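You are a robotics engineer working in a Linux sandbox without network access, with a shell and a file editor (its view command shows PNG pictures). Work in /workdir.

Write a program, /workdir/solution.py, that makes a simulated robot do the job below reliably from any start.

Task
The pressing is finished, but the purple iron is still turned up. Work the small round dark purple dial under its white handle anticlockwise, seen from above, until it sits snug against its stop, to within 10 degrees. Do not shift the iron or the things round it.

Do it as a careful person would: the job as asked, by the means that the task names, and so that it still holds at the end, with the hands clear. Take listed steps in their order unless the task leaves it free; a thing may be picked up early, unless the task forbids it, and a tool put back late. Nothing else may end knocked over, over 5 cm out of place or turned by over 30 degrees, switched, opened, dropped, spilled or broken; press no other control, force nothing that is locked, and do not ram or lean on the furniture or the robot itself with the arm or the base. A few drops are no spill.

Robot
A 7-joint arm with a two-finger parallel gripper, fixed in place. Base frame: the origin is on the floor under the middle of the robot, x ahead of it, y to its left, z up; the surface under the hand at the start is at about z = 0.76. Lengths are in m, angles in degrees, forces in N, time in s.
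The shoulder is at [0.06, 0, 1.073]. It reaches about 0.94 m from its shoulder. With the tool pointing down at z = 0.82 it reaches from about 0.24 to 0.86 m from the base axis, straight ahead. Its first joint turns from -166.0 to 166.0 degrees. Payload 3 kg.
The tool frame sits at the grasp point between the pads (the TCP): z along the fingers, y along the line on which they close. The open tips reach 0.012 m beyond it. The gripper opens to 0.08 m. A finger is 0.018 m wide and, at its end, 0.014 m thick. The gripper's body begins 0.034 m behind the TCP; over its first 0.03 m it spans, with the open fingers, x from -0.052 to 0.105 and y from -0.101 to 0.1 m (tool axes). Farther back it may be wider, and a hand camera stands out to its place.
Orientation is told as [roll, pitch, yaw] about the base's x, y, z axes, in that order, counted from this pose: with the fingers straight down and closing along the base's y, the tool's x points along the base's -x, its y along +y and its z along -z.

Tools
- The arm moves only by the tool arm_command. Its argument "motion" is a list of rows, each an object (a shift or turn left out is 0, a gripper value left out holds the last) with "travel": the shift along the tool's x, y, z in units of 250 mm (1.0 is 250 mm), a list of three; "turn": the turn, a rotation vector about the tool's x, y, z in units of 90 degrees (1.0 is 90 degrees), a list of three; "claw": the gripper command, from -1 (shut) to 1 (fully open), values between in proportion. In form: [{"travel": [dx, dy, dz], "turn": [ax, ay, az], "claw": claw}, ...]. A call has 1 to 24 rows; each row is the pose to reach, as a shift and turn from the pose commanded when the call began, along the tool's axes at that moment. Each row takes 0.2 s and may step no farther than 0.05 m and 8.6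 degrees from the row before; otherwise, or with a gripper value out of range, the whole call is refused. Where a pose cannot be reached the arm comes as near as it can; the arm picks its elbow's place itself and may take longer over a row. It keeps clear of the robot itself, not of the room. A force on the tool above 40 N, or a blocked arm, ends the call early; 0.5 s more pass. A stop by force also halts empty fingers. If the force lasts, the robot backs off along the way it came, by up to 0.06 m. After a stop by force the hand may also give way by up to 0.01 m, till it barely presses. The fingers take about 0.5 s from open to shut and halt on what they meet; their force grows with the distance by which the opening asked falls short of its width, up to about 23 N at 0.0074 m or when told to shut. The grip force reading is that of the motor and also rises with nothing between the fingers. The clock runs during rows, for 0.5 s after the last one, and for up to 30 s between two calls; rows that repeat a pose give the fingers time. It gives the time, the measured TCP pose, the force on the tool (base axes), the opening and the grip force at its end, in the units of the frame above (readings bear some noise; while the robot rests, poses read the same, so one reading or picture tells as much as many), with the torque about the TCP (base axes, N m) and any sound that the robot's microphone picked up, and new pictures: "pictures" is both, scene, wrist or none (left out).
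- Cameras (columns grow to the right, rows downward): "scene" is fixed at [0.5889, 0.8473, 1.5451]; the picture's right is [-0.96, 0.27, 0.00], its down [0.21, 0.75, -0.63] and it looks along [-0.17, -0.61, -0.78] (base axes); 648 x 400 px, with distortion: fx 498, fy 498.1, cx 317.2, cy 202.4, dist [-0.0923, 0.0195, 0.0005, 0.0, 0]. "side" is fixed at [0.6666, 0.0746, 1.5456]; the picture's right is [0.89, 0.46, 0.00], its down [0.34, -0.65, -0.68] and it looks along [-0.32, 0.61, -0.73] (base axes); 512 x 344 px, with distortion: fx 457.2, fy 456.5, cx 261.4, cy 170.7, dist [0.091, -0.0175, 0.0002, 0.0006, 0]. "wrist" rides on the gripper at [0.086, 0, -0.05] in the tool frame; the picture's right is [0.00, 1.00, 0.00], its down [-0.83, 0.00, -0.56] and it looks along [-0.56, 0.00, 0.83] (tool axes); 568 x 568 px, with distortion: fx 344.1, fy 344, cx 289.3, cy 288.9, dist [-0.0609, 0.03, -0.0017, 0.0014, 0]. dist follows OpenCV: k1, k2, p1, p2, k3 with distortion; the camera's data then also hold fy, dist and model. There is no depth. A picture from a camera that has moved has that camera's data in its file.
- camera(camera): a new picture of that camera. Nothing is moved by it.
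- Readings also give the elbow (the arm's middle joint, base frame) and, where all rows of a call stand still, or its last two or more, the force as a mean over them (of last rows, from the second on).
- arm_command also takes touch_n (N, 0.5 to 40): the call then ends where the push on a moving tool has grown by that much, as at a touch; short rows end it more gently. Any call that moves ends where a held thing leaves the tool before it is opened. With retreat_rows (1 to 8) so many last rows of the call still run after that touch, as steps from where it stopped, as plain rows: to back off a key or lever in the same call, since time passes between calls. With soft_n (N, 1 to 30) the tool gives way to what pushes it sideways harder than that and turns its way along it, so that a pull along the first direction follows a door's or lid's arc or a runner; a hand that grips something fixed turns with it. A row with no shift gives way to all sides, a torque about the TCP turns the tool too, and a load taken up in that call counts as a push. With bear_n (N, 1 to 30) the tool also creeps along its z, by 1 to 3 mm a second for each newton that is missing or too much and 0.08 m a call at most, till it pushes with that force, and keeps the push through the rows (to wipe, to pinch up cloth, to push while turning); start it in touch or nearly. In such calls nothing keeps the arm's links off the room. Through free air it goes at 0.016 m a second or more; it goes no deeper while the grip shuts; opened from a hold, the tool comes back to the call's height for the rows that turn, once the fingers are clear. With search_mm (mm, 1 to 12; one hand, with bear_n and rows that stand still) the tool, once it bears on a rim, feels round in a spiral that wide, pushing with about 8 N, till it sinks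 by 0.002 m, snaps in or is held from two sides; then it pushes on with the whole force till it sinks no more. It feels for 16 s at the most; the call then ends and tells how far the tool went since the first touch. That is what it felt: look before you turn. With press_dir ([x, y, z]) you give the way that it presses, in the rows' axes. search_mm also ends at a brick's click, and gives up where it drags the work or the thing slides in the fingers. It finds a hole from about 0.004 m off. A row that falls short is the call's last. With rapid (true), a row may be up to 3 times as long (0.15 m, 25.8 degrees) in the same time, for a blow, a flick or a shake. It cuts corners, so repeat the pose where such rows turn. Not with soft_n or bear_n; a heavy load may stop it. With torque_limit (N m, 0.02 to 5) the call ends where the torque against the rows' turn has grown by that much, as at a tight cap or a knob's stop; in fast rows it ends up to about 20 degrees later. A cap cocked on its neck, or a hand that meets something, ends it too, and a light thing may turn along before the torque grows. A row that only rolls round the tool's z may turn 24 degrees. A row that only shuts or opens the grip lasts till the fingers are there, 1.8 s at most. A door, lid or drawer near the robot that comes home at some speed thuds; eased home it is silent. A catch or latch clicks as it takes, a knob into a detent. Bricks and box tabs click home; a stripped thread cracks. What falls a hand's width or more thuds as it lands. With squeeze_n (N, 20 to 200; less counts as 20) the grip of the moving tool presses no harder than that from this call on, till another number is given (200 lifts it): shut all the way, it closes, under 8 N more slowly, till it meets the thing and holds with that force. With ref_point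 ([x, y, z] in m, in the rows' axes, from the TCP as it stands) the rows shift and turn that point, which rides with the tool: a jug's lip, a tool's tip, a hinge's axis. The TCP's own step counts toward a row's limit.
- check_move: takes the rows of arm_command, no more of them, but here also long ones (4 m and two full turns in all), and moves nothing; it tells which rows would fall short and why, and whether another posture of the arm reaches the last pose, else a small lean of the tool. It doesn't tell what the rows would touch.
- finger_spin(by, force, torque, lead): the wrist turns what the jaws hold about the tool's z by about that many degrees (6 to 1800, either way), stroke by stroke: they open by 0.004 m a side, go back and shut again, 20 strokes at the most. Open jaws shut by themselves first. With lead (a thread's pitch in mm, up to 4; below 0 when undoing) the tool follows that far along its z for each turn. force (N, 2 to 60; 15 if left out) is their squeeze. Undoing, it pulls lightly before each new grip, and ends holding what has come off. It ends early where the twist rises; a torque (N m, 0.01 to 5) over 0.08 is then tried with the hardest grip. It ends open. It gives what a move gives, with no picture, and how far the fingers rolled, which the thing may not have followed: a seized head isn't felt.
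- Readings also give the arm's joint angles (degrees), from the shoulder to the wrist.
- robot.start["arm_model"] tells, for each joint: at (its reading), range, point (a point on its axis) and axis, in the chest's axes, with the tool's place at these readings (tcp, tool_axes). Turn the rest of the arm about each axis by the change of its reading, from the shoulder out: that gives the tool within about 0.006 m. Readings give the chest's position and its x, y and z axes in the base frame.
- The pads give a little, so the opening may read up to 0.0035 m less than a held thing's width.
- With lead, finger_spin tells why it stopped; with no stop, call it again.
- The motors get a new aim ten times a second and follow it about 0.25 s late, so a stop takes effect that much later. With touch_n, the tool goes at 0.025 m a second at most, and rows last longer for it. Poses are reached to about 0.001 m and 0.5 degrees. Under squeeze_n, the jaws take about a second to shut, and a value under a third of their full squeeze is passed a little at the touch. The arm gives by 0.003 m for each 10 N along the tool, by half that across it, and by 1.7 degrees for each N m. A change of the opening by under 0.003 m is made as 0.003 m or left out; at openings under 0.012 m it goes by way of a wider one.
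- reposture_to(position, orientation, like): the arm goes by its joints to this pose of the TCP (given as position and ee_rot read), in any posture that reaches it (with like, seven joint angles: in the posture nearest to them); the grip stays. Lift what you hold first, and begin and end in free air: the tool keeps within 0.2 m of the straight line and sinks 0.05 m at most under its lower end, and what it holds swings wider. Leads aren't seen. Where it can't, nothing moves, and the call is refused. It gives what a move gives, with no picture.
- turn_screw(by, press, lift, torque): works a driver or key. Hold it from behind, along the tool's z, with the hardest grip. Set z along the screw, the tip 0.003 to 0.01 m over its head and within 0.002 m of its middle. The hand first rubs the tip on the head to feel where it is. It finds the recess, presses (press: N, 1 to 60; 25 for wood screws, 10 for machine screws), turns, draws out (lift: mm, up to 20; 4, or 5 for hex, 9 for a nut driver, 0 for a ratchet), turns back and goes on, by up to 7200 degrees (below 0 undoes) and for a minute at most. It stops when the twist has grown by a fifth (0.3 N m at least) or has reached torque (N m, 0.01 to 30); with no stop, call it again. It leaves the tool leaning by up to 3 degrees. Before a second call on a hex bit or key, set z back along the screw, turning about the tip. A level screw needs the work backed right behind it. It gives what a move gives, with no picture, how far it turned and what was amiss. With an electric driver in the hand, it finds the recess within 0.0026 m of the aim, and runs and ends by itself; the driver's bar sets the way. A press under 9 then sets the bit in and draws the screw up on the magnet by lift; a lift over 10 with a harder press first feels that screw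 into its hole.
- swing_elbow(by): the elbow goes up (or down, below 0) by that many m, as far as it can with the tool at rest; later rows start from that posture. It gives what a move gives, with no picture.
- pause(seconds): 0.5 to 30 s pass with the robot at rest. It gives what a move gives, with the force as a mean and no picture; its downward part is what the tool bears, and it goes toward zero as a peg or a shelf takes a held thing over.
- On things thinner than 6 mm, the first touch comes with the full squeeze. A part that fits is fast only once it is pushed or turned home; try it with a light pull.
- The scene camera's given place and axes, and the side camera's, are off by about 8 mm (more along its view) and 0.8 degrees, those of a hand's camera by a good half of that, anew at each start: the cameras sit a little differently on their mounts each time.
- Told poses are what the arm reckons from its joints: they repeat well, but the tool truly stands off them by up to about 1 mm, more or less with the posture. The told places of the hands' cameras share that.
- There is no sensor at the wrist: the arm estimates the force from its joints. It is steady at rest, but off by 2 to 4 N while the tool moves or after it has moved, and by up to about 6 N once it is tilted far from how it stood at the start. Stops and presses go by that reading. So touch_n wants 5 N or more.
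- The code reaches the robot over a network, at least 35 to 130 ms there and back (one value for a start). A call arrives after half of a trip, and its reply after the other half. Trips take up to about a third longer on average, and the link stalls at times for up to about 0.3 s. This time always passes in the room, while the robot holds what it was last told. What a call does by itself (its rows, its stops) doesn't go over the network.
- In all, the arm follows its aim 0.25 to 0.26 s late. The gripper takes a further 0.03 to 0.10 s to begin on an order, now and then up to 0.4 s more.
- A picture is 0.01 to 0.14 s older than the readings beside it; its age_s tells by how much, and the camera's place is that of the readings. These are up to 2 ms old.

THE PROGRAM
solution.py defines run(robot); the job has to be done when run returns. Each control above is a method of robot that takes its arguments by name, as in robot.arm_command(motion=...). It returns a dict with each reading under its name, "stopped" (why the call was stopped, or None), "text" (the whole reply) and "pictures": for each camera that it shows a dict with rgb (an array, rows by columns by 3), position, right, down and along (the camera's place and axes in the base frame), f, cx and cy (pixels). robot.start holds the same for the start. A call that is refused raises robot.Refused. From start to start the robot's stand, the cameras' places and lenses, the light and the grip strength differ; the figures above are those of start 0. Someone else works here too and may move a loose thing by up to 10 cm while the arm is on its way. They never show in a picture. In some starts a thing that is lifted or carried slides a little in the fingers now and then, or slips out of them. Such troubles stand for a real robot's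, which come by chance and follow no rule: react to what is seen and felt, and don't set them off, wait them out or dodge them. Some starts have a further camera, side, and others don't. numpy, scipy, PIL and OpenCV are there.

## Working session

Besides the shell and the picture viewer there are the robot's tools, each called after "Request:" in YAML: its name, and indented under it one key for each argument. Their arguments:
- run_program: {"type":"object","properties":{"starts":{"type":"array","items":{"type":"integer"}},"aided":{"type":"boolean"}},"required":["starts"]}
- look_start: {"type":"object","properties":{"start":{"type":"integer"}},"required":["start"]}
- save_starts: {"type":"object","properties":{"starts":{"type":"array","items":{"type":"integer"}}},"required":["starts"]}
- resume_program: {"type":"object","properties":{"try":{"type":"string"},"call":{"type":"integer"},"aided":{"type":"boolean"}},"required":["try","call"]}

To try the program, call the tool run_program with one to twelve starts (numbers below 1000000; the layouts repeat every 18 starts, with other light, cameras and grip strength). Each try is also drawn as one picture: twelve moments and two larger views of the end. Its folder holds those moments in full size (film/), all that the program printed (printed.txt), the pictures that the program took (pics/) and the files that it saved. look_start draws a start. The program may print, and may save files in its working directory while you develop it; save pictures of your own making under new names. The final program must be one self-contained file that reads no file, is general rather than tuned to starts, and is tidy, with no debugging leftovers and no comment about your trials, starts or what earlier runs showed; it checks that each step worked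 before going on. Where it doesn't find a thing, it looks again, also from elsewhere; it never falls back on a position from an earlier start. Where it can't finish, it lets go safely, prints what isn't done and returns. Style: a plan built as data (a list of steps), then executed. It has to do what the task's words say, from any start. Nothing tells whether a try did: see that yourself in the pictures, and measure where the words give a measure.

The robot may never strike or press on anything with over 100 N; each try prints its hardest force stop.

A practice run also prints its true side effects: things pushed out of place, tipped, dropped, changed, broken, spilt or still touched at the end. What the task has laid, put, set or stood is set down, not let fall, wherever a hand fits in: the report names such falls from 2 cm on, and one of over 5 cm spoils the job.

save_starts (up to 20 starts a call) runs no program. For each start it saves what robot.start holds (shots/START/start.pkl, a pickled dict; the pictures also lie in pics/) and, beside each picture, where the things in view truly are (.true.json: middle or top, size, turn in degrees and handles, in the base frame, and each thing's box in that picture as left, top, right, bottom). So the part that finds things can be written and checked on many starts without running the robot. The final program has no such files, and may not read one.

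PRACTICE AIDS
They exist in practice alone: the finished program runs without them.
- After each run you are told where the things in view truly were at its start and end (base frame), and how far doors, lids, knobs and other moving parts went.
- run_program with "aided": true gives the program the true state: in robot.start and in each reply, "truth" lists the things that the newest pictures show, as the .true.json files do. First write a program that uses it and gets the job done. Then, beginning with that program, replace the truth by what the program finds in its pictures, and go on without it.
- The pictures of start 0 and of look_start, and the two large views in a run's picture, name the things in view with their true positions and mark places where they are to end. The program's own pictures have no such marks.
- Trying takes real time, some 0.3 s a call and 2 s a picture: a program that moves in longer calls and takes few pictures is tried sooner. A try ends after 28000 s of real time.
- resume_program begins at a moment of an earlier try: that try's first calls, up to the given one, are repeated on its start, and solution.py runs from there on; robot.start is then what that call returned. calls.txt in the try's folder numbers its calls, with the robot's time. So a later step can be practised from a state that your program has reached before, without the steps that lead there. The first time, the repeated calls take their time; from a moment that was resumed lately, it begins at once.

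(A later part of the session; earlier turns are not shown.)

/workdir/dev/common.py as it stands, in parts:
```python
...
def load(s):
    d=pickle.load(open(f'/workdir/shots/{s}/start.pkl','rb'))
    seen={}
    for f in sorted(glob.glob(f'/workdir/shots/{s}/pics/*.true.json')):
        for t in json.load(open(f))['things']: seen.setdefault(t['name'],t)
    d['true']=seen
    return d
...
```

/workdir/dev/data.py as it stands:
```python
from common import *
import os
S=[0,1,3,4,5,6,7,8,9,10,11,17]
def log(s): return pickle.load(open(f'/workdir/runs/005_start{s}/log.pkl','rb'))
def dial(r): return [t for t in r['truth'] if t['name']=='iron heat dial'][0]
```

View /workdir/viz/m.png

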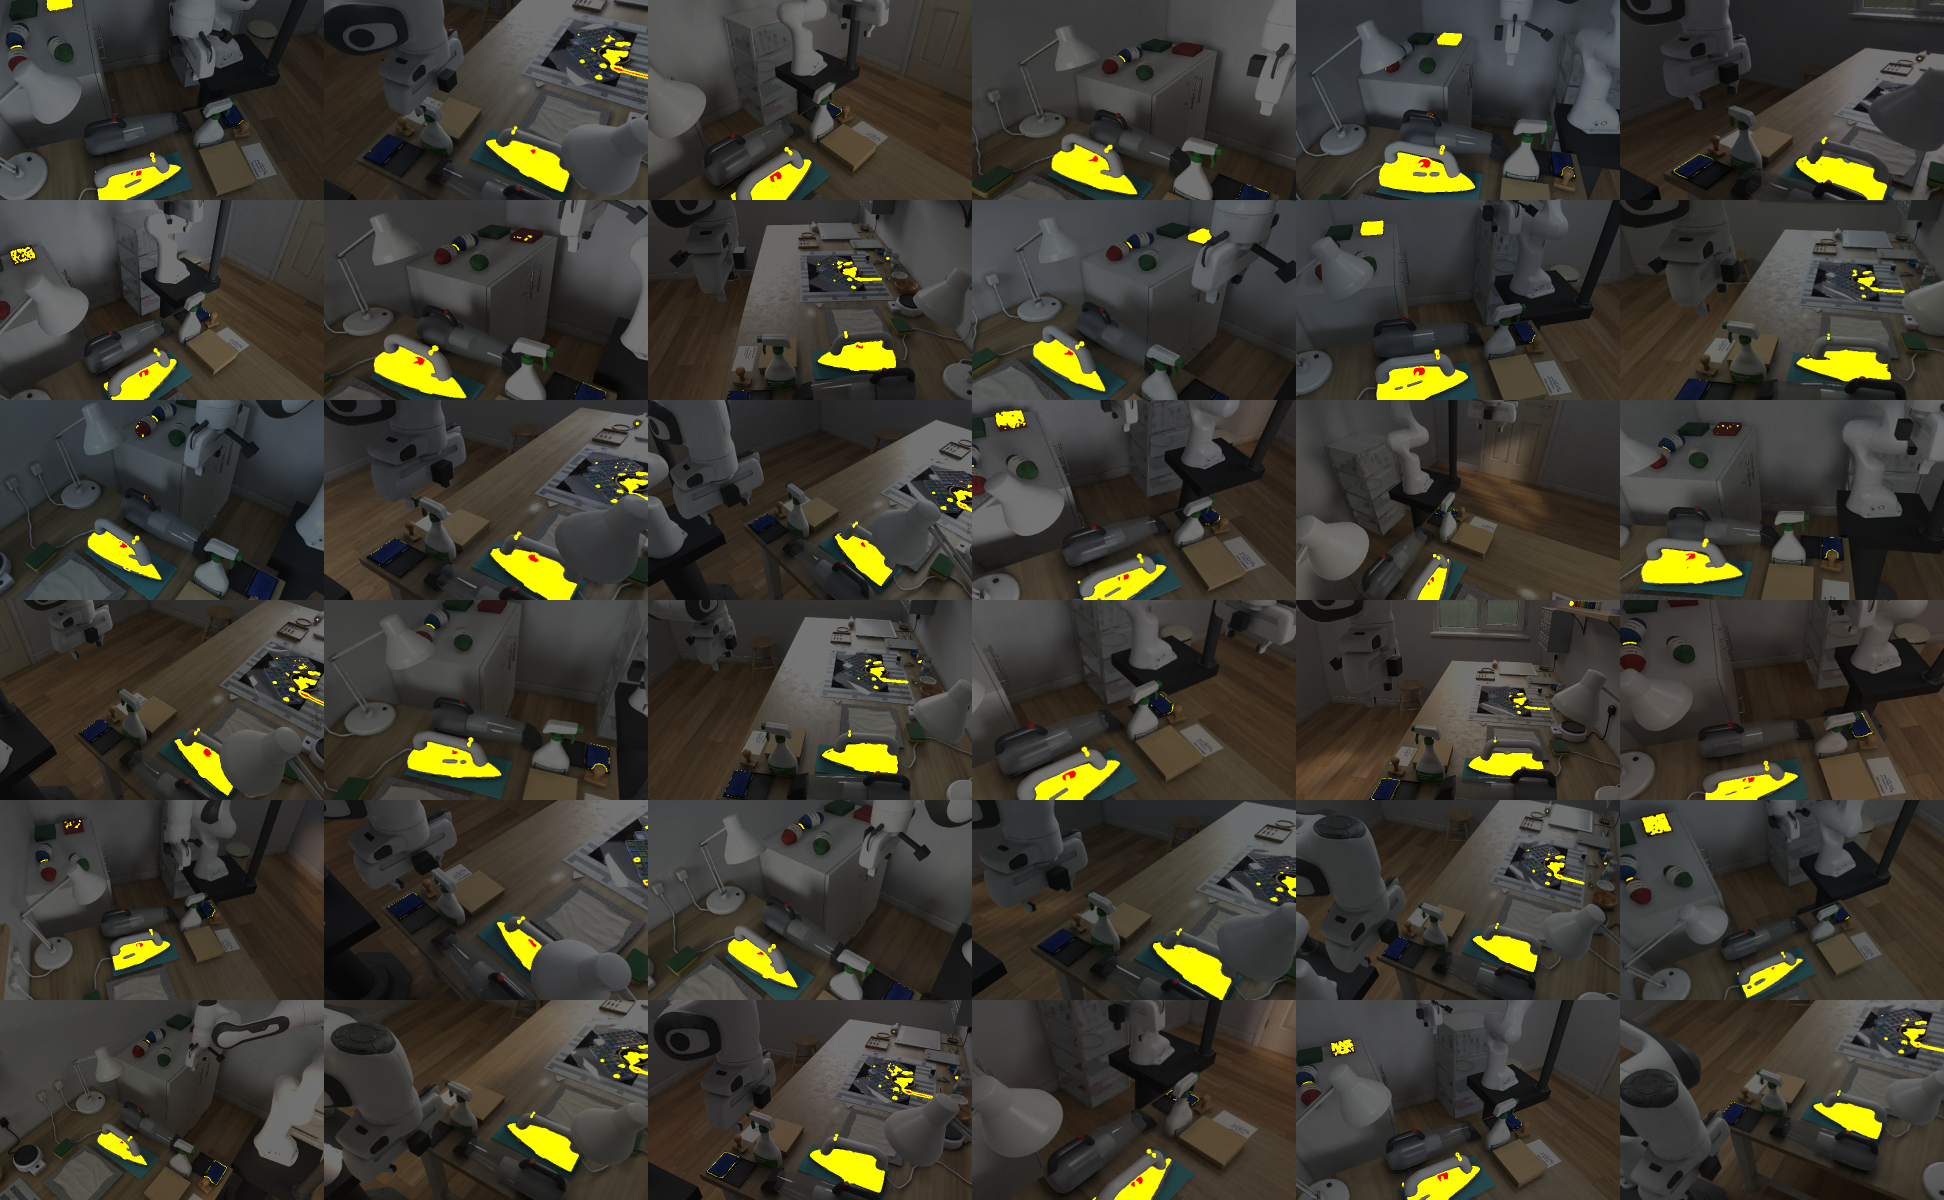

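```bash
cd /workdir; cat > solution.py <<'E'
"""Turn the purple iron's heat dial anticlockwise until it sits against its stop.

The handle leaves no room to grip and twist the dial, so the hand works it as a
thumb would: the shut fingertips reach in under the handle from the side, rest
lightly on the rim and roll it along. The white pointer is read between strokes;
the dial is at its stop when even a firmer stroke no longer moves it.

Lengths are in m and angles in degrees. A pose is (position, 3 x 3 tool axes).
"""
from collections import namedtuple

import cv2
import numpy as np
from scipy.ndimage import gaussian_filter1d, map_coordinates
from scipy.optimize import least_squares, minimize
from scipy.spatial.transform import Rotation

UP = np.array([0.0, 0.0, 1.0])
TABLE_Z = 0.76

# The iron's shape, from the middle of the dial's top; x runs from nose to heel.
DIAL_RADIUS, DIAL_HEIGHT, DIAL_OVER_TABLE = 0.019, 0.010, 0.089
BODY_HALF = np.array([
    [-0.152, 0.000, -0.076], [-0.110, 0.027, -0.074], [-0.050, 0.046, -0.072],
    [0.030, 0.056, -0.070], [0.122, 0.052, -0.070], [-0.145, 0.000, -0.058],
    [-0.085, 0.000, -0.010], [-0.020, 0.018, -0.010], [0.050, 0.028, -0.010],
    [0.115, 0.028, -0.010], [0.030, 0.048, -0.040], [0.124, 0.044, -0.040]])
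BODY = np.vstack([BODY_HALF, BODY_HALF * [1, -1, 1]])
HANDLE = np.array([
    [-0.088, 0, -0.012], [-0.078, 0, 0.024], [-0.058, 0, 0.041],
    [0.088, 0, 0.048], [0.106, 0, 0.028], [0.098, 0, -0.004]])
HANDLE_RADIUS = 0.016

FINGERTIP = 0.0115      # from the TCP to the ends of the shut fingers
REACH_TILT = 50         # below level: under the handle, over the iron's neighbours
SURVEY_HEIGHT = 0.36    # of the TCP over the table, for looking from above
GUARD_N = 8             # an unexpected push that ends a move near the iron

# Hand poses seen from the side where the hand reaches in: the TCP from the dial's
# top (right, ahead, up), then the fingers' bearing, their tilt and the hand's roll.
STATIONS = {
    "over flank": ((-0.06, -0.070, 0.190), (-30, 90, 180)),
    "flank": ((-0.06, -0.070, 0.125), (-30, 90, 180)),
    "swing": ((-0.09, -0.080, 0.210), (-90, 90, 180)),
    "over front": ((-0.07, -0.150, 0.180), (0, 35, 0)),
    "front": ((-0.05, -0.175, 0.115), (0, 35, 0)),
    "gate": ((-0.02, -0.084, 0.078), (0, REACH_TILT, 0)),
}

Stroke = namedtuple("Stroke", "length press")
ROLL = Stroke(length=0.020, press=0.0013)
SNUG = Stroke(length=0.010, press=0.0019)
FREE_TURN = 25          # a ROLL that turns the dial less has met the stop or slipped
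NO_TURN = 3             # a SNUG that turns it less has found it against the stop
MAX_STROKES = 14
MAX_ATTEMPTS = 4


class Setback(Exception):
    """A step didn't work out; the hand backs away and looks afresh."""


# ------------------------------------------------------------------- geometry

def level(bearing):
    return np.array([np.cos(np.radians(bearing)), np.sin(np.radians(bearing)), 0.0])


def bearing_of(vector):
    return np.degrees(np.arctan2(vector[1], vector[0]))


def wrap(angle):
    return (angle + 180) % 360 - 180


def spin(angle):
    return Rotation.from_euler("z", angle, degrees=True).as_matrix()


def tool_axes(bearing, tilt, roll):
    """Fingers along a bearing and tilted below level; at roll 0 the camera is on top."""
    cos, sin = np.cos(np.radians(tilt)), np.sin(np.radians(tilt))
    x, z = sin * level(bearing) + cos * UP, cos * level(bearing) - sin * UP
    return np.column_stack([x, np.cross(z, x), z]) @ spin(roll)


# --------------------------------------------------------------------- vision

def purple_tint(rgb):
    """How purple each pixel is, whatever its brightness; 0 for other hues."""
    red, green, blue = np.moveaxis(np.log(np.maximum(rgb, 0) + 8), -1, 0)
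    red, blue = red - green, blue - green
    return np.where((red > -0.04) & (blue > 0.05) & (red < blue + 0.25), red + blue, 0)


class View:
    """A picture and its camera; mount is the camera's own shift and turn on its mount."""

    def __init__(self, picture):
        self.picture = picture
        self.rgb = np.asarray(picture["rgb"], np.float32)
        self.lens = np.array([[picture["f"], 0, picture["cx"]],
                              [0, picture.get("fy", picture["f"]), picture["cy"]],
                              [0, 0, 1.0]])
        self.dist = np.array(picture.get("dist", np.zeros(5)), float)
        self.purple = purple_tint(cv2.GaussianBlur(self.rgb, (0, 0), 1.2)) > 0.22
        self.set_mount(np.zeros(6))

    def set_mount(self, mount):
        axes = np.array([self.picture[name] for name in ("right", "down", "along")], float)
        self.origin = np.array(self.picture["position"], float) + mount[:3] @ axes
        self.axes = Rotation.from_rotvec(mount[3:]).as_matrix() @ axes

    def project(self, points):
        local = (np.atleast_2d(points) - self.origin) @ self.axes.T
        flat = np.clip(local[:, :2] / np.maximum(local[:, 2:], 0.01), -1.3, 1.3)
        local = np.column_stack([flat, np.ones(len(flat))])
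        return cv2.projectPoints(local, np.zeros(3), np.zeros(3), self.lens, self.dist)[0][:, 0]

    def scale(self, point):
        """Pixels to the metre at a point."""
        return self.lens[0, 0] / max((point - self.origin) @ self.axes[2], 0.05)

    def on_plane(self, pixels, z):
        """Where the rays of these pixels meet the level plane at height z."""
        flat = cv2.undistortPoints(np.asarray(pixels, float)[:, None], self.lens, self.dist)[:, 0]
        rays = np.column_stack([flat, np.ones(len(flat))]) @ self.axes
        return self.origin + rays * (z - self.origin[2]) / np.minimum(rays[:, 2:], -1e-3)


def spot_iron(views):
    """The rough middle of the iron-sized purple patch on the table, or None."""
    patches = []
    for view in views:
        mask = cv2.morphologyEx(view.purple.astype(np.uint8), cv2.MORPH_OPEN, np.ones((5, 5)))
        for contour in cv2.findContours(mask, cv2.RETR_EXTERNAL, cv2.CHAIN_APPROX_NONE)[0]:
            outline = view.on_plane(contour[:, 0], TABLE_Z + DIAL_OVER_TABLE / 2)
            moments = cv2.moments((outline[:, :2] * 1000).astype(np.float32))
            area = moments["m00"] / 1e6
            if 0.007 < area < 0.07:
                middle = np.array([moments["m10"], moments["m01"]]) / moments["m00"] / 1000
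                if np.linalg.norm(middle) < 1.0:
                    patches.append((area, middle))
    if not patches:
        return None
    largest = max(patches, key=lambda patch: patch[0])[1]
    areas, middles = zip(*[p for p in patches if np.linalg.norm(p[1] - largest) < 0.12])
    return np.append(np.average(middles, 0, areas), TABLE_Z + DIAL_OVER_TABLE)


def iron_match(views, centre, heading):
    """How well the iron's shape covers the purple in the views, from 0 to 1."""
    turn, scores = spin(heading).T, []
    for view in views:
        drawn = np.zeros(view.purple.shape, np.uint8)
        body, handle = (np.round(16 * view.project(centre + part @ turn)).astype(np.int32)
                        for part in (BODY, HANDLE))
        width = round(2 * HANDLE_RADIUS * view.scale(centre + HANDLE.mean(0) @ turn))
        cv2.fillConvexPoly(drawn, cv2.convexHull(body), 1, shift=4)
        cv2.polylines(drawn, [handle], False, 0, width, shift=4)
        shared = np.count_nonzero(drawn & view.purple)
        scores.append(2 * shared / (np.count_nonzero(drawn) + np.count_nonzero(view.purple) + 1))
    return np.mean(scores)


def fit_iron(views, centre, headings):
    """The place and heading at which the iron's shape matches best, and that match."""
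    def mismatch(x):
        return -iron_match(views, centre + [x[0] / 1000, x[1] / 1000, 0], x[2])

    def refine(x):
        simplex = x + np.vstack([np.zeros(3), np.diag([15, 15, 10])])
        return minimize(mismatch, x, method="Nelder-Mead",
                        options=dict(initial_simplex=simplex, xatol=0.3, fatol=1e-3, maxfev=150))

    best = min((refine(np.array([0.0, 0.0, h])) for h in headings), key=lambda fit: fit.fun)
    best = refine(best.x)
    return centre + [best.x[0] / 1000, best.x[1] / 1000, 0], wrap(best.x[2]), -best.fun


def dial_outline(view, centre):
    """Pixels where the dark dial near centre borders on the iron's paler body."""
    zoom = 3
    radius = DIAL_RADIUS * view.scale(centre)
    middle = view.project(centre)[0]
    low = np.maximum(middle - 2.2 * radius, 0).astype(int)
    high = np.maximum(middle + 2.2 * radius, 0).astype(int)
    crop = view.rgb[low[1]:high[1], low[0]:high[0]]
    if min(crop.shape[:2]) < 2 * radius:
        raise Setback("the dial is outside the picture")
    crop = cv2.resize(crop, None, fx=zoom, fy=zoom, interpolation=cv2.INTER_CUBIC)
    tint = purple_tint(cv2.GaussianBlur(crop, (0, 0), 0.9 * zoom))
    if np.mean(tint > 0.2) < 0.1:
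        raise Setback("the iron isn't where it was")
    pale, dark = np.percentile(tint[tint > 0.2], [35, 96])
    limit = (pale + dark) / 2
    mask = cv2.morphologyEx((tint > limit).astype(np.uint8), cv2.MORPH_OPEN, np.ones((9, 9)))
    contours = cv2.findContours(mask, cv2.RETR_EXTERNAL, cv2.CHAIN_APPROX_NONE)[0]
    if dark < 1.5 * pale or not contours:
        raise Setback("the dial isn't to be seen")
    edge = max(contours, key=cv2.contourArea)[::zoom, 0].astype(float)
    outward = edge - edge.mean(0)
    outward /= np.linalg.norm(outward, axis=1, keepdims=True) + 1e-9
    beyond = [map_coordinates(tint, (edge + far * zoom * outward).T[::-1], order=1)
              for far in (3, 5)]
    edge = edge[(np.min(beyond, 0) > 0.6 * pale) & (np.max(beyond, 0) < limit)]
    if len(edge) < 1.3 * radius:
        raise Setback("too little of the dial is to be seen")
    return (edge + 0.5) / zoom - 0.5 + low


def outline_gaps(view, outline, centre):
    """By how much the ray of each outline pixel misses the dial's side."""
    top = (view.on_plane(outline, centre[2]) - centre)[:, :2]
    run = (view.on_plane(outline, centre[2] - DIAL_HEIGHT) - centre)[:, :2] - top
    share = np.clip(-np.sum(top * run, 1) / (np.sum(run * run, 1) + 1e-12), 0, 1)
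    return np.linalg.norm(top + share[:, None] * run, axis=1) - DIAL_RADIUS


def fit_dial(sightings, centre, mount=None):
    """The middle of the dial's top from (view, outline) pairs, and the camera's mount.

    Without a mount, it is found along with the dial, which takes views from
    differently rolled hands. With one, the dial's height is taken as known.
    """
    mount_spread = np.array([0.004, 0.004, 0.006, 0.008, 0.008, 0.008])
    grain, height_spread, edge_spread = 0.0004, 0.003, 0.0004

    def unpack(x):
        if mount is None:
            return centre + x[:3] / 1000, x[4:] * mount_spread
        return centre + x[:3] * [1, 1, 0] / 1000, mount

    def gaps(x):
        middle, offset = unpack(x)
        for view, outline in sightings:
            view.set_mount(offset)
            yield outline_gaps(view, outline, middle) - x[3] * edge_spread

    def errors(x):
        height = (unpack(x)[0][2] - TABLE_Z - DIAL_OVER_TABLE) / height_spread
        seen = [np.arcsinh(gap / grain) * np.sqrt(12 / len(gap)) for gap in gaps(x)]
        return np.concatenate(seen + [[height], x[3:]])

    x = least_squares(errors, np.zeros(10 if mount is None else 4)).x
    if max(np.median(np.abs(gap)) for gap in gaps(x)) > 0.0009 or np.abs(x[3:]).max() > 4.5:
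        raise Setback("the pictures don't show the dial in one place")
    return unpack(x)


def pointer_bearing(view, centre):
    """The bearing of the white line on the dial's top."""
    bearings = np.arange(0, 360, 0.5)
    spokes = np.array([level(bearing) for bearing in bearings])
    green = cv2.GaussianBlur(view.rgb[..., 1], (0, 0), 0.8)
    rings = []
    for share in (0.58, 0.66, 0.74, 0.82):
        pixels = view.project(centre + 0.0005 * UP + share * DIAL_RADIUS * spokes)
        ring = map_coordinates(green, pixels.T[::-1], order=1)
        rings.append(ring - np.maximum(np.roll(ring, 36), np.roll(ring, -36)))
    ridge = gaussian_filter1d(np.mean(rings, 0), 4, mode="wrap")
    peak = np.argmax(ridge)
    elsewhere = ridge[np.abs(wrap(bearings - bearings[peak])) > 25].max()
    if ridge[peak] < max(8, 2 * elsewhere):
        raise Setback("the dial's pointer isn't to be seen")
    return bearings[peak]


# --------------------------------------------------------------------- motion

class Arm:
    """Moves the tool, with shut fingers, and remembers the way back out."""

    ROWS_A_CALL, ROW_TURN = 24, 7

    def __init__(self, robot):
        self.robot = robot
        self.reading = robot.start
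        self.aim = self.measured()
        self.trail = []

    def measured(self):
        turn = Rotation.from_euler("xyz", self.reading["ee_rot"], degrees=True).as_matrix()
        return np.array(self.reading["position"], float), turn @ np.diag([-1.0, 1.0, -1.0])

    def lag(self):
        """How far the fingers are held back from their aim, along themselves."""
        return (self.aim[0] - self.measured()[0]) @ self.aim[1][:, 2]

    def look(self, camera="wrist"):
        return View(self.robot.camera(camera=camera)["pictures"][camera])

    def _steps(self, poses, step):
        for (start, axes), (end, end_axes) in zip([self.aim, *poses], poses):
            turn = Rotation.from_matrix(axes.T @ end_axes).as_rotvec()
            count = int(np.ceil(max(np.linalg.norm(end - start) / step - 1e-6,
                                    np.degrees(np.linalg.norm(turn)) / self.ROW_TURN, 1)))
            for share in np.arange(1, count + 1) / count:
                yield (start + share * (end - start),
                       axes @ Rotation.from_rotvec(share * turn).as_matrix())

    def _row(self, pose):
        place, axes = self.aim
        turn = Rotation.from_matrix(axes.T @ pose[1]).as_rotvec(degrees=True)
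        return {"travel": ((pose[0] - place) @ axes / 0.25).tolist(),
                "turn": (turn / 90).tolist(), "claw": -1}

    def move(self, *poses, step=0.03, guarded=False):
        steps = list(self._steps(poses, step))
        guard = {"touch_n": GUARD_N} if guarded else {}
        for first in range(0, len(steps), self.ROWS_A_CALL):
            part = steps[first:first + self.ROWS_A_CALL]
            self.reading = self.robot.arm_command(motion=[self._row(p) for p in part], **guard)
            self.aim = part[-1]
            place, axes = self.measured()
            askew = np.degrees(Rotation.from_matrix(axes.T @ self.aim[1]).magnitude())
            if self.reading["stopped"] or np.linalg.norm(place - self.aim[0]) > 0.006 or askew > 3:
                self.aim = place, axes
                raise Setback(f"the hand was held up ({self.reading['stopped'] or 'fell short'})")

    def go_in(self, pose, guarded=False):
        self.trail.append(self.aim)
        self.move(pose, guarded=guarded)

    def back_out(self, count):
        """Retrace so many go_in moves."""
        poses = self.trail[:-count - 1:-1]
        if poses:
            self.move(*poses)
            del self.trail[-len(poses):]


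# ------------------------------------------------------------------- the job

class Job:
    """What is known of the iron and its dial, and the steps that work on it."""

    def __init__(self, robot):
        self.arm = Arm(robot)
        self.views = [View(picture) for picture in robot.start["pictures"].values()]
        self.cameras = list(robot.start["pictures"])
        self.centre = self.heading = self.mount = self.pointer = self.rim_offset = None
        self.turned = 0.0

    def reach_bearing(self):
        """Square to the handle, from the iron's side that faces the robot."""
        bearing = self.heading + 90
        return bearing if level(bearing) @ self.centre > 0 else bearing - 180

    def station(self, name):
        """A pose of STATIONS, mirrored if need be so that it leans toward the robot."""
        (right, ahead, up), (swing, tilt, roll) = STATIONS[name]
        bearing = self.reach_bearing()
        mirror = 1 if level(bearing - 90) @ self.centre > 0 else -1
        offset = mirror * right * level(bearing - 90) + ahead * level(bearing) + up * UP
        return self.centre + offset, tool_axes(bearing + mirror * swing, tilt, roll)

    def survey_from(self, bearing, distance):
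        place = distance * level(bearing) + (TABLE_Z + SURVEY_HEIGHT) * UP
        self.arm.move((place, tool_axes(bearing, 90, 180)))
        return self.arm.look()

    def sight_dial(self):
        view = self.arm.look()
        if self.mount is not None:
            view.set_mount(self.mount)
        return view, dial_outline(view, self.centre)

    def check_dial(self):
        """Make sure in a new picture that the dial is still in its place."""
        view, outline = self.sight_dial()
        centre, _ = fit_dial([(view, outline)], self.centre, self.mount)
        if np.linalg.norm(centre - self.centre) > 0.004:
            raise Setback("the iron has moved")
        return view, centre

    def find_iron(self):
        views = self.views or [self.arm.look(camera) for camera in self.cameras]
        self.views = None
        self.centre = spot_iron(views)
        start = bearing_of(self.arm.aim[0])
        for swing in (0, 30, 60, 30, 0, -30, -60):
            if self.centre is None:
                self.centre = spot_iron([self.survey_from(np.clip(start + swing, -90, 90), 0.42)])
        if self.centre is None:
            raise Setback("the iron isn't to be seen")

    def view_iron(self):
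        for stand_off in (0.13, 0.18, 0.24):
            distance = np.clip(np.linalg.norm(self.centre[:2]) - stand_off, 0.35, 0.72)
            view = self.survey_from(bearing_of(self.centre), distance)
            spotted = spot_iron([view])
            if spotted is not None:
                self.centre, self.heading, match = fit_iron([view], spotted, range(0, 360, 45))
                if match > 0.75:
                    return
        raise Setback("the purple thing doesn't look like the iron")

    def measure_dial(self):
        self.mount = self.rim_offset = None
        self.arm.go_in(self.station("over flank"))
        self.arm.go_in(self.station("flank"), guarded=True)
        sightings = [self.sight_dial()]
        self.arm.back_out(1)
        self.arm.go_in(self.station("swing"))
        self.arm.go_in(self.station("over front"))
        self.arm.go_in(self.station("front"), guarded=True)
        sightings.append(self.sight_dial())
        self.centre, self.mount = fit_dial(sightings, self.centre)
        centre, self.heading, match = fit_iron(
            [view for view, _ in sightings], self.centre, [self.heading])
        if match < 0.75 or np.linalg.norm(centre - self.centre) > 0.012:
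            raise Setback("the dial doesn't fit the iron's outline")
        self.pointer = pointer_bearing(*self.check_dial())

    def feel_rim(self, pose_at):
        """Creep forward till the rim holds the fingertips back, and note where it is."""
        expected, margin = (0.0, 0.007) if self.rim_offset is None else (self.rim_offset, 0.003)
        self.arm.go_in(pose_at(expected - margin), guarded=True)
        free_lag = np.clip(self.arm.lag(), -0.0003, 0.0003)
        for depth in expected + np.arange(0.001 - margin, margin + 0.0015, 0.001):
            self.arm.move(pose_at(depth))
            if self.arm.lag() - free_lag > 0.0011:
                self.rim_offset = depth - self.arm.lag() + free_lag
                return
        raise Setback("the fingertips didn't meet the dial")

    def roll_rim(self, stroke):
        """One anticlockwise stroke; gives the angle by which the pointer followed."""
        axes = tool_axes(self.reach_bearing(), REACH_TILT, 0)
        rim = self.centre - DIAL_RADIUS * level(self.reach_bearing())

        def pose_at(depth, along=-stroke.length / 2):
            return rim + axes @ [0, along, depth - FINGERTIP], axes

        self.arm.go_in(self.station("gate"), guarded=True)
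        self.check_dial()
        self.feel_rim(pose_at)
        depth, end = self.rim_offset + stroke.press, stroke.length / 2
        # The fingers keep sliding as they lift, so that they don't draw the dial back.
        self.arm.move(pose_at(depth), pose_at(depth, end), pose_at(depth - 0.006, end + 0.002),
                      step=0.004)
        self.arm.back_out(2)
        before, self.pointer = self.pointer, pointer_bearing(*self.check_dial())
        return wrap(self.pointer - before)

    def turn_to_stop(self):
        stroke = ROLL
        for _ in range(MAX_STROKES):
            turn = self.roll_rim(stroke)
            self.turned += turn
            if stroke is SNUG and abs(turn) < NO_TURN:
                if self.turned < 3 * NO_TURN:
                    raise Setback("the dial doesn't follow the fingertips")
                return
            if turn < FREE_TURN:
                stroke = SNUG
        raise Setback("the dial hasn't come to its stop")

    def withdraw(self):
        self.arm.back_out(len(self.arm.trail))


PLAN = [
    ("find the iron", Job.find_iron),
    ("see from above how it lies", Job.view_iron),
    ("measure the dial", Job.measure_dial),
    ("roll the dial anticlockwise to its stop", Job.turn_to_stop),
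]


def carry_out(job, plan, troubles):
    """Run the steps in order; gives the names of those that are left undone."""
    for number, (name, step) in enumerate(plan):
        try:
            step(job)
        except troubles as trouble:
            print(f"Could not {name}: {trouble}.")
            return [name for name, _ in plan[number:]]
    return []


def run(robot):
    job, troubles = Job(robot), (Setback, robot.Refused)
    for _ in range(MAX_ATTEMPTS):
        undone = carry_out(job, PLAN, troubles)
        stuck = carry_out(job, [("take the hand clear", Job.withdraw)], troubles)
        if stuck or not undone:
            break
    if undone or stuck:
        print("Not done: " + "; ".join(undone + stuck) + ".")
    else:
        print(f"The dial is against its stop, {job.turned:.0f} degrees anticlockwise.")
E
cat > dev/test1.py <<'E'
import sys,time; sys.path.insert(0,'/workdir')
from data import *
import solution as so
print('coarse')
for s in range(18):
    d=load(s);D=np.array(d['true']['iron heat dial']['centre']); o=[]
    for cams in (['scene','wrist','side'],['scene','wrist'],['scene'],['wrist']):
        c=so.spot_iron([so.View(d['pictures'][k]) for k in cams]); o.append(None if c is None else np.round((c-D)[:2]*1000).tolist())
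    print(s,o)
for s in S:
    L=log(s);D=np.array(dial(L[0][1])['centre'])+[0,0,.005]
    V=[so.View(r['pictures']['wrist']) for _,r in L]
    t=time.process_time()
    c,h,m=so.fit_iron([V[1]],so.spot_iron([V[1]]),range(0,360,45))
    t1=time.process_time()-t
    sg=[(V[k],so.dial_outline(V[k],c)) for k in (2,3)]
    c2,mt=so.fit_dial(sg,c)
    c3,h3,m3=so.fit_iron([V[2],V[3]],c2,[h])
    ax=so.tool_axes(90,50,0)
    print(s,'iron',np.round((c-D)[:2]*1000),round(h,1),round(m,2),'t%.1f'%t1,'| dial(tool ax)',np.round((c2-D)@ax*1000,1),'z',round((c2-D)[2]*1000,1),'mount',np.round(mt*1000),'| iron',np.round((c3-c2)[:2]*1000),round(h3,1),round(m3,2))
    o=[]
    for k in (3,4,5,6,7):
        V[k].set_mount(mt); c4,_=so.fit_dial([(V[k],so.dial_outline(V[k],c2))],c2,mt)
        o.append((np.round((c4-c2)[:2]*1000,1).tolist(), None if k==4 else round(float(so.pointer_bearing(V[k],c4)-(180-dial(L[k][1])['now'])),1)))
    print('     ',o)
E
cd dev; python3 test1.py
```

```text
coarse
0 [[16.0, -8.0], [21.0, -1.0], [17.0, 26.0], [24.0, -25.0]]
1 [[8.0, 9.0], [-4.0, -4.0], [-18.0, 9.0], [11.0, -20.0]]
2 [[14.0, -6.0], [19.0, -7.0], [5.0, -8.0], [33.0, -6.0]]
3 [[18.0, 0.0], [14.0, -11.0], [-2.0, -4.0], [26.0, -16.0]]
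4 [[13.0, 3.0], [9.0, -4.0], [4.0, 6.0], [20.0, -24.0]]
5 [[14.0, -2.0], [16.0, -4.0], [17.0, 5.0], [15.0, -13.0]]
6 [[22.0, -13.0], [28.0, -13.0], [36.0, -12.0], [20.0, -15.0]]
7 [[13.0, -12.0], [21.0, -17.0], [5.0, -1.0], [43.0, -39.0]]
8 [[6.0, 5.0], [-5.0, -9.0], [5.0, 8.0], [-14.0, -25.0]]
9 [[11.0, 0.0], [7.0, -10.0], [-3.0, -6.0], [21.0, -16.0]]
10 [[-1.0, 7.0], [4.0, 5.0], [-3.0, -2.0], [20.0, 20.0]]
11 [[-3.0, -12.0], [-4.0, -18.0], [-23.0, -19.0], [15.0, -17.0]]
12 [[17.0, -11.0], [28.0, -11.0], [26.0, -2.0], [29.0, -20.0]]
13 [[11.0, -15.0], [14.0, -10.0], [7.0, 11.0], [19.0, -25.0]]
14 [[18.0, -7.0], [16.0, -13.0], [5.0, -12.0], [24.0, -13.0]]
15 [[25.0, -0.0], [41.0, 7.0], [22.0, 29.0], [73.0, -29.0]]
16 [[24.0, -9.0], [24.0, -9.0], [18.0, -22.0], [30.0, 3.0]]
17 [[12.0, -8.0], [2.0, 2.0], [2.0, 2.0], None]
0 iron [17. -6.] 0.2 0.74 t0.2 | dial(tool ax) [0.  3.1 1.9] z -1.5 mount [ 5. -4. -8. -1. -4.  1.] | iron [6. 3.] -1.8 0.92
      [([-0.3, 0.3], 1.5), ([-0.6, -1.3], None), ([-0.6, 1.0], -3.2), ([-0.1, 1.3], -5.0), ([0.2, 1.4], -5.5)]Traceback (most recent call last):
  File "/workdir/dev/test1.py", line 14, in <module>
    c,h,m=so.fit_iron([V[1]],so.spot_iron([V[1]]),range(0,360,45))
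          ~~~~~~~~~~~^^^^^^^^^^^^^^^^^^^^^^^^^^^^^^^^^^^^^^^^^^^^^
  File "/workdir/solution.py", line 177, in fit_iron
    best = min((refine(np.array([0.0, 0.0, h])) for h in headings), key=lambda fit: fit.fun)
  File "/workdir/solution.py", line 177, in <genexpr>
    best = min((refine(np.array([0.0, 0.0, h])) for h in headings), key=lambda fit: fit.fun)
                ~~~~~~^^^^^^^^^^^^^^^^^^^^^^^^^
  File "/workdir/solution.py", line 174, in refine
    return minimize(mismatch, x, method="Nelder-Mead",
                    options=dict(initial_simplex=simplex, xatol=0.3, fatol=1e-3, maxfev=150))
    res = _minimize_neldermead(fun, x0, args, callback, bounds=bounds,
                               **options)
    fsim[k] = func(sim[k])
              ~~~~^^^^^^^^
    fx = function(np.copy(x), *(wrapper_args + args))
  File "/workdir/solution.py", line 170, in mismatch
    return -iron_match(views, centre + [x[0] / 1000, x[1] / 1000, 0], x[2])
                              ~~~~~~~^~~~~~~~~~~~~~~~~~~~~~~~~~~~~~~
TypeError: unsupported operand type(s) for +: 'NoneType' and 'list'
```

```bash
cd /workdir; sed -i 's/if 0.007 < area < 0.07:/if 0.003 < area < 0.07:/' solution.py; cd dev; python3 test1.py | tail -24; python3 -c "
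import sys; sys.path.insert(0,'/workdir')
from data import *
import solution as so
t=[]
for s in S[:8]:
    L=log(s);D=np.array(dial(L[0][1])['centre'])+[0,0,.005]
    for k in (2,3,4):
        V=so.View(L[k][1]['pictures']['wrist']); e=so.dial_outline(V,D); u,v=e.mean(0).astype(int)
        im=cv2.resize(V.rgb[v-50:v+50,u-50:u+50,::-1].astype(np.uint8),None,fx=3,fy=3,interpolation=cv2.INTER_CUBIC)
        for p in (e-[u-50,v-50]+.5)*3-.5: cv2.circle(im,tuple(np.round(p).astype(int)),0,(0,255,0))
        t.append(im)
cv2.imwrite('../viz/m.png',np.vstack([np.hstack(t[i:i+6]) for i in range(0,24,6)]))
"
```

```text
0 iron [17. -6.] 0.2 0.74 t0.2 | dial(tool ax) [0.  3.1 1.9] z -1.5 mount [ 5. -4. -8. -1. -4.  1.] | iron [6. 3.] -1.8 0.92
      [([-0.3, 0.3], 1.5), ([-0.6, -1.3], None), ([-0.6, 1.0], -3.2), ([-0.1, 1.3], -5.0), ([0.2, 1.4], -5.5)]
1 iron [15.  2.] 0.8 0.73 t0.2 | dial(tool ax) [0.9 4.6 2.1] z -1.1 mount [-0.  1. -3.  5.  3.  1.] | iron [7. 3.] -1.5 0.93
      [([-0.0, 0.1], 1.5), ([-2.2, -2.2], None), ([-1.1, -2.3], -2.0), ([-0.7, -2.3], -4.9), ([-1.2, -2.2], -4.5)]
3 iron [16. -0.] 1.1 0.75 t0.2 | dial(tool ax) [0.4 4.3 3.1] z -2.1 mount [ 2. -3. -9.  3.  2.  1.] | iron [7. 2.] -1.8 0.92
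      [([-0.0, 0.2], 1.5), ([-0.5, -2.0], None), ([-1.2, -0.4], -3.1), ([-0.5, -0.3], -5.1), ([0.9, 0.3], -5.5)]
4 iron [14. -3.] 0.2 0.73 t0.2 | dial(tool ax) [-1.1  3.3  1.7] z -2.0 mount [ 2.  0. -7.  3. -1.  1.] | iron [6. 4.] -2.7 0.92
      [([-0.0, 0.1], 2.0), ([-0.7, -0.3], None), ([-0.2, 0.4], -3.2), ([-0.6, 0.8], -4.8), ([0.2, 0.5], -5.5)]
5 iron [9. 2.] 1.0 0.7 t0.2 | dial(tool ax) [0.6 1.8 3.6] z -2.4 mount [-0.  1. -8.  3.  1.  1.] | iron [7. 3.] -1.7 0.93
      [([0.0, 0.1], 2.0), ([0.1, -0.9], None), ([-0.3, 1.6], -3.2), ([-0.3, 1.5], -5.8), ([0.4, 1.3], -7.0)]
6 iron [10. -1.] 0.7 0.75 t0.3 | dial(tool ax) [1.6 3.3 2.8] z -1.1 mount [ 3. -2. -5.  3.  1.  1.] | iron [6. 2.] -1.6 0.91
      [([-0.1, 0.2], 2.5), ([0.2, -2.0], None), ([-0.2, 0.7], -2.7), ([0.2, 0.3], -5.5), ([0.5, 1.1], -5.5)]
7 iron [13. -7.] 0.4 0.71 t0.2 | dial(tool ax) [-0.6  1.3  2.2] z -2.1 mount [ 6. -1. -9.  3. -5.  1.] | iron [6. 3.] -1.5 0.93
      [([-0.3, 0.3], 1.5), ([0.8, 0.0], None), ([-1.3, 2.0], -2.3), ([-1.1, 0.4], -3.1), ([0.4, 1.4], -4.0)]
8 iron [14. -4.] 0.1 0.73 t0.2 | dial(tool ax) [-0.2  1.6  2.3] z -1.9 mount [ 2. -2. -8.  1. -2.  1.] | iron [7. 3.] -1.8 0.93
      [([-0.0, 0.0], 1.5), ([0.3, -0.5], None), ([0.2, 0.9], -2.9), ([0.0, 0.5], -5.0), ([0.5, 1.2], -5.0)]
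9 iron [17. -1.] 0.9 0.73 t0.2 | dial(tool ax) [-1.7  1.1  0.6] z -1.6 mount [ 1. -4. -7.  1.  2.  1.] | iron [7. 3.] -1.8 0.93
      [([-0.1, 0.1], 1.0), ([0.1, -0.3], None), ([0.2, 0.3], -3.0), ([0.8, 0.9], -4.9), ([0.7, 0.7], -4.0)]
10 iron [13.  1.] 1.2 0.7 t0.2 | dial(tool ax) [2.  3.8 1.1] z 0.5 mount [ 2.  0.  1.  2. -0.  0.] | iron [8. 4.] -1.9 0.91
      [([-0.0, 0.1], 1.5), ([-1.7, -0.9], None), ([-0.2, 1.2], -2.3), ([0.2, 0.7], -5.6), ([0.4, 0.9], -5.5)]
11 iron [12. -1.] 0.6 0.73 t0.2 | dial(tool ax) [1.4 3.6 1.8] z -0.5 mount [ 3.  3. -2.  5. -2.  0.] | iron [6. 3.] -2.0 0.91
      [([-0.0, 0.1], 2.5), ([-0.2, -1.4], None), ([-0.9, -0.5], -3.0), ([-1.9, 0.5], -5.8), ([-0.2, 0.1], -7.0)]
17 iron [1. 0.] 0.7 0.72 t0.2 | dial(tool ax) [1.1 3.  1.8] z -0.7 mount [ 2.  1. -3.  5.  1.  1.] | iron [6. 2.] -2.2 0.92
      [([-0.0, 0.1], 1.5), ([-0.5, -1.3], None), ([-1.0, 0.7], -2.4), ([-1.0, 0.4], -5.4), ([-0.9, 0.0], -6.5)]
```

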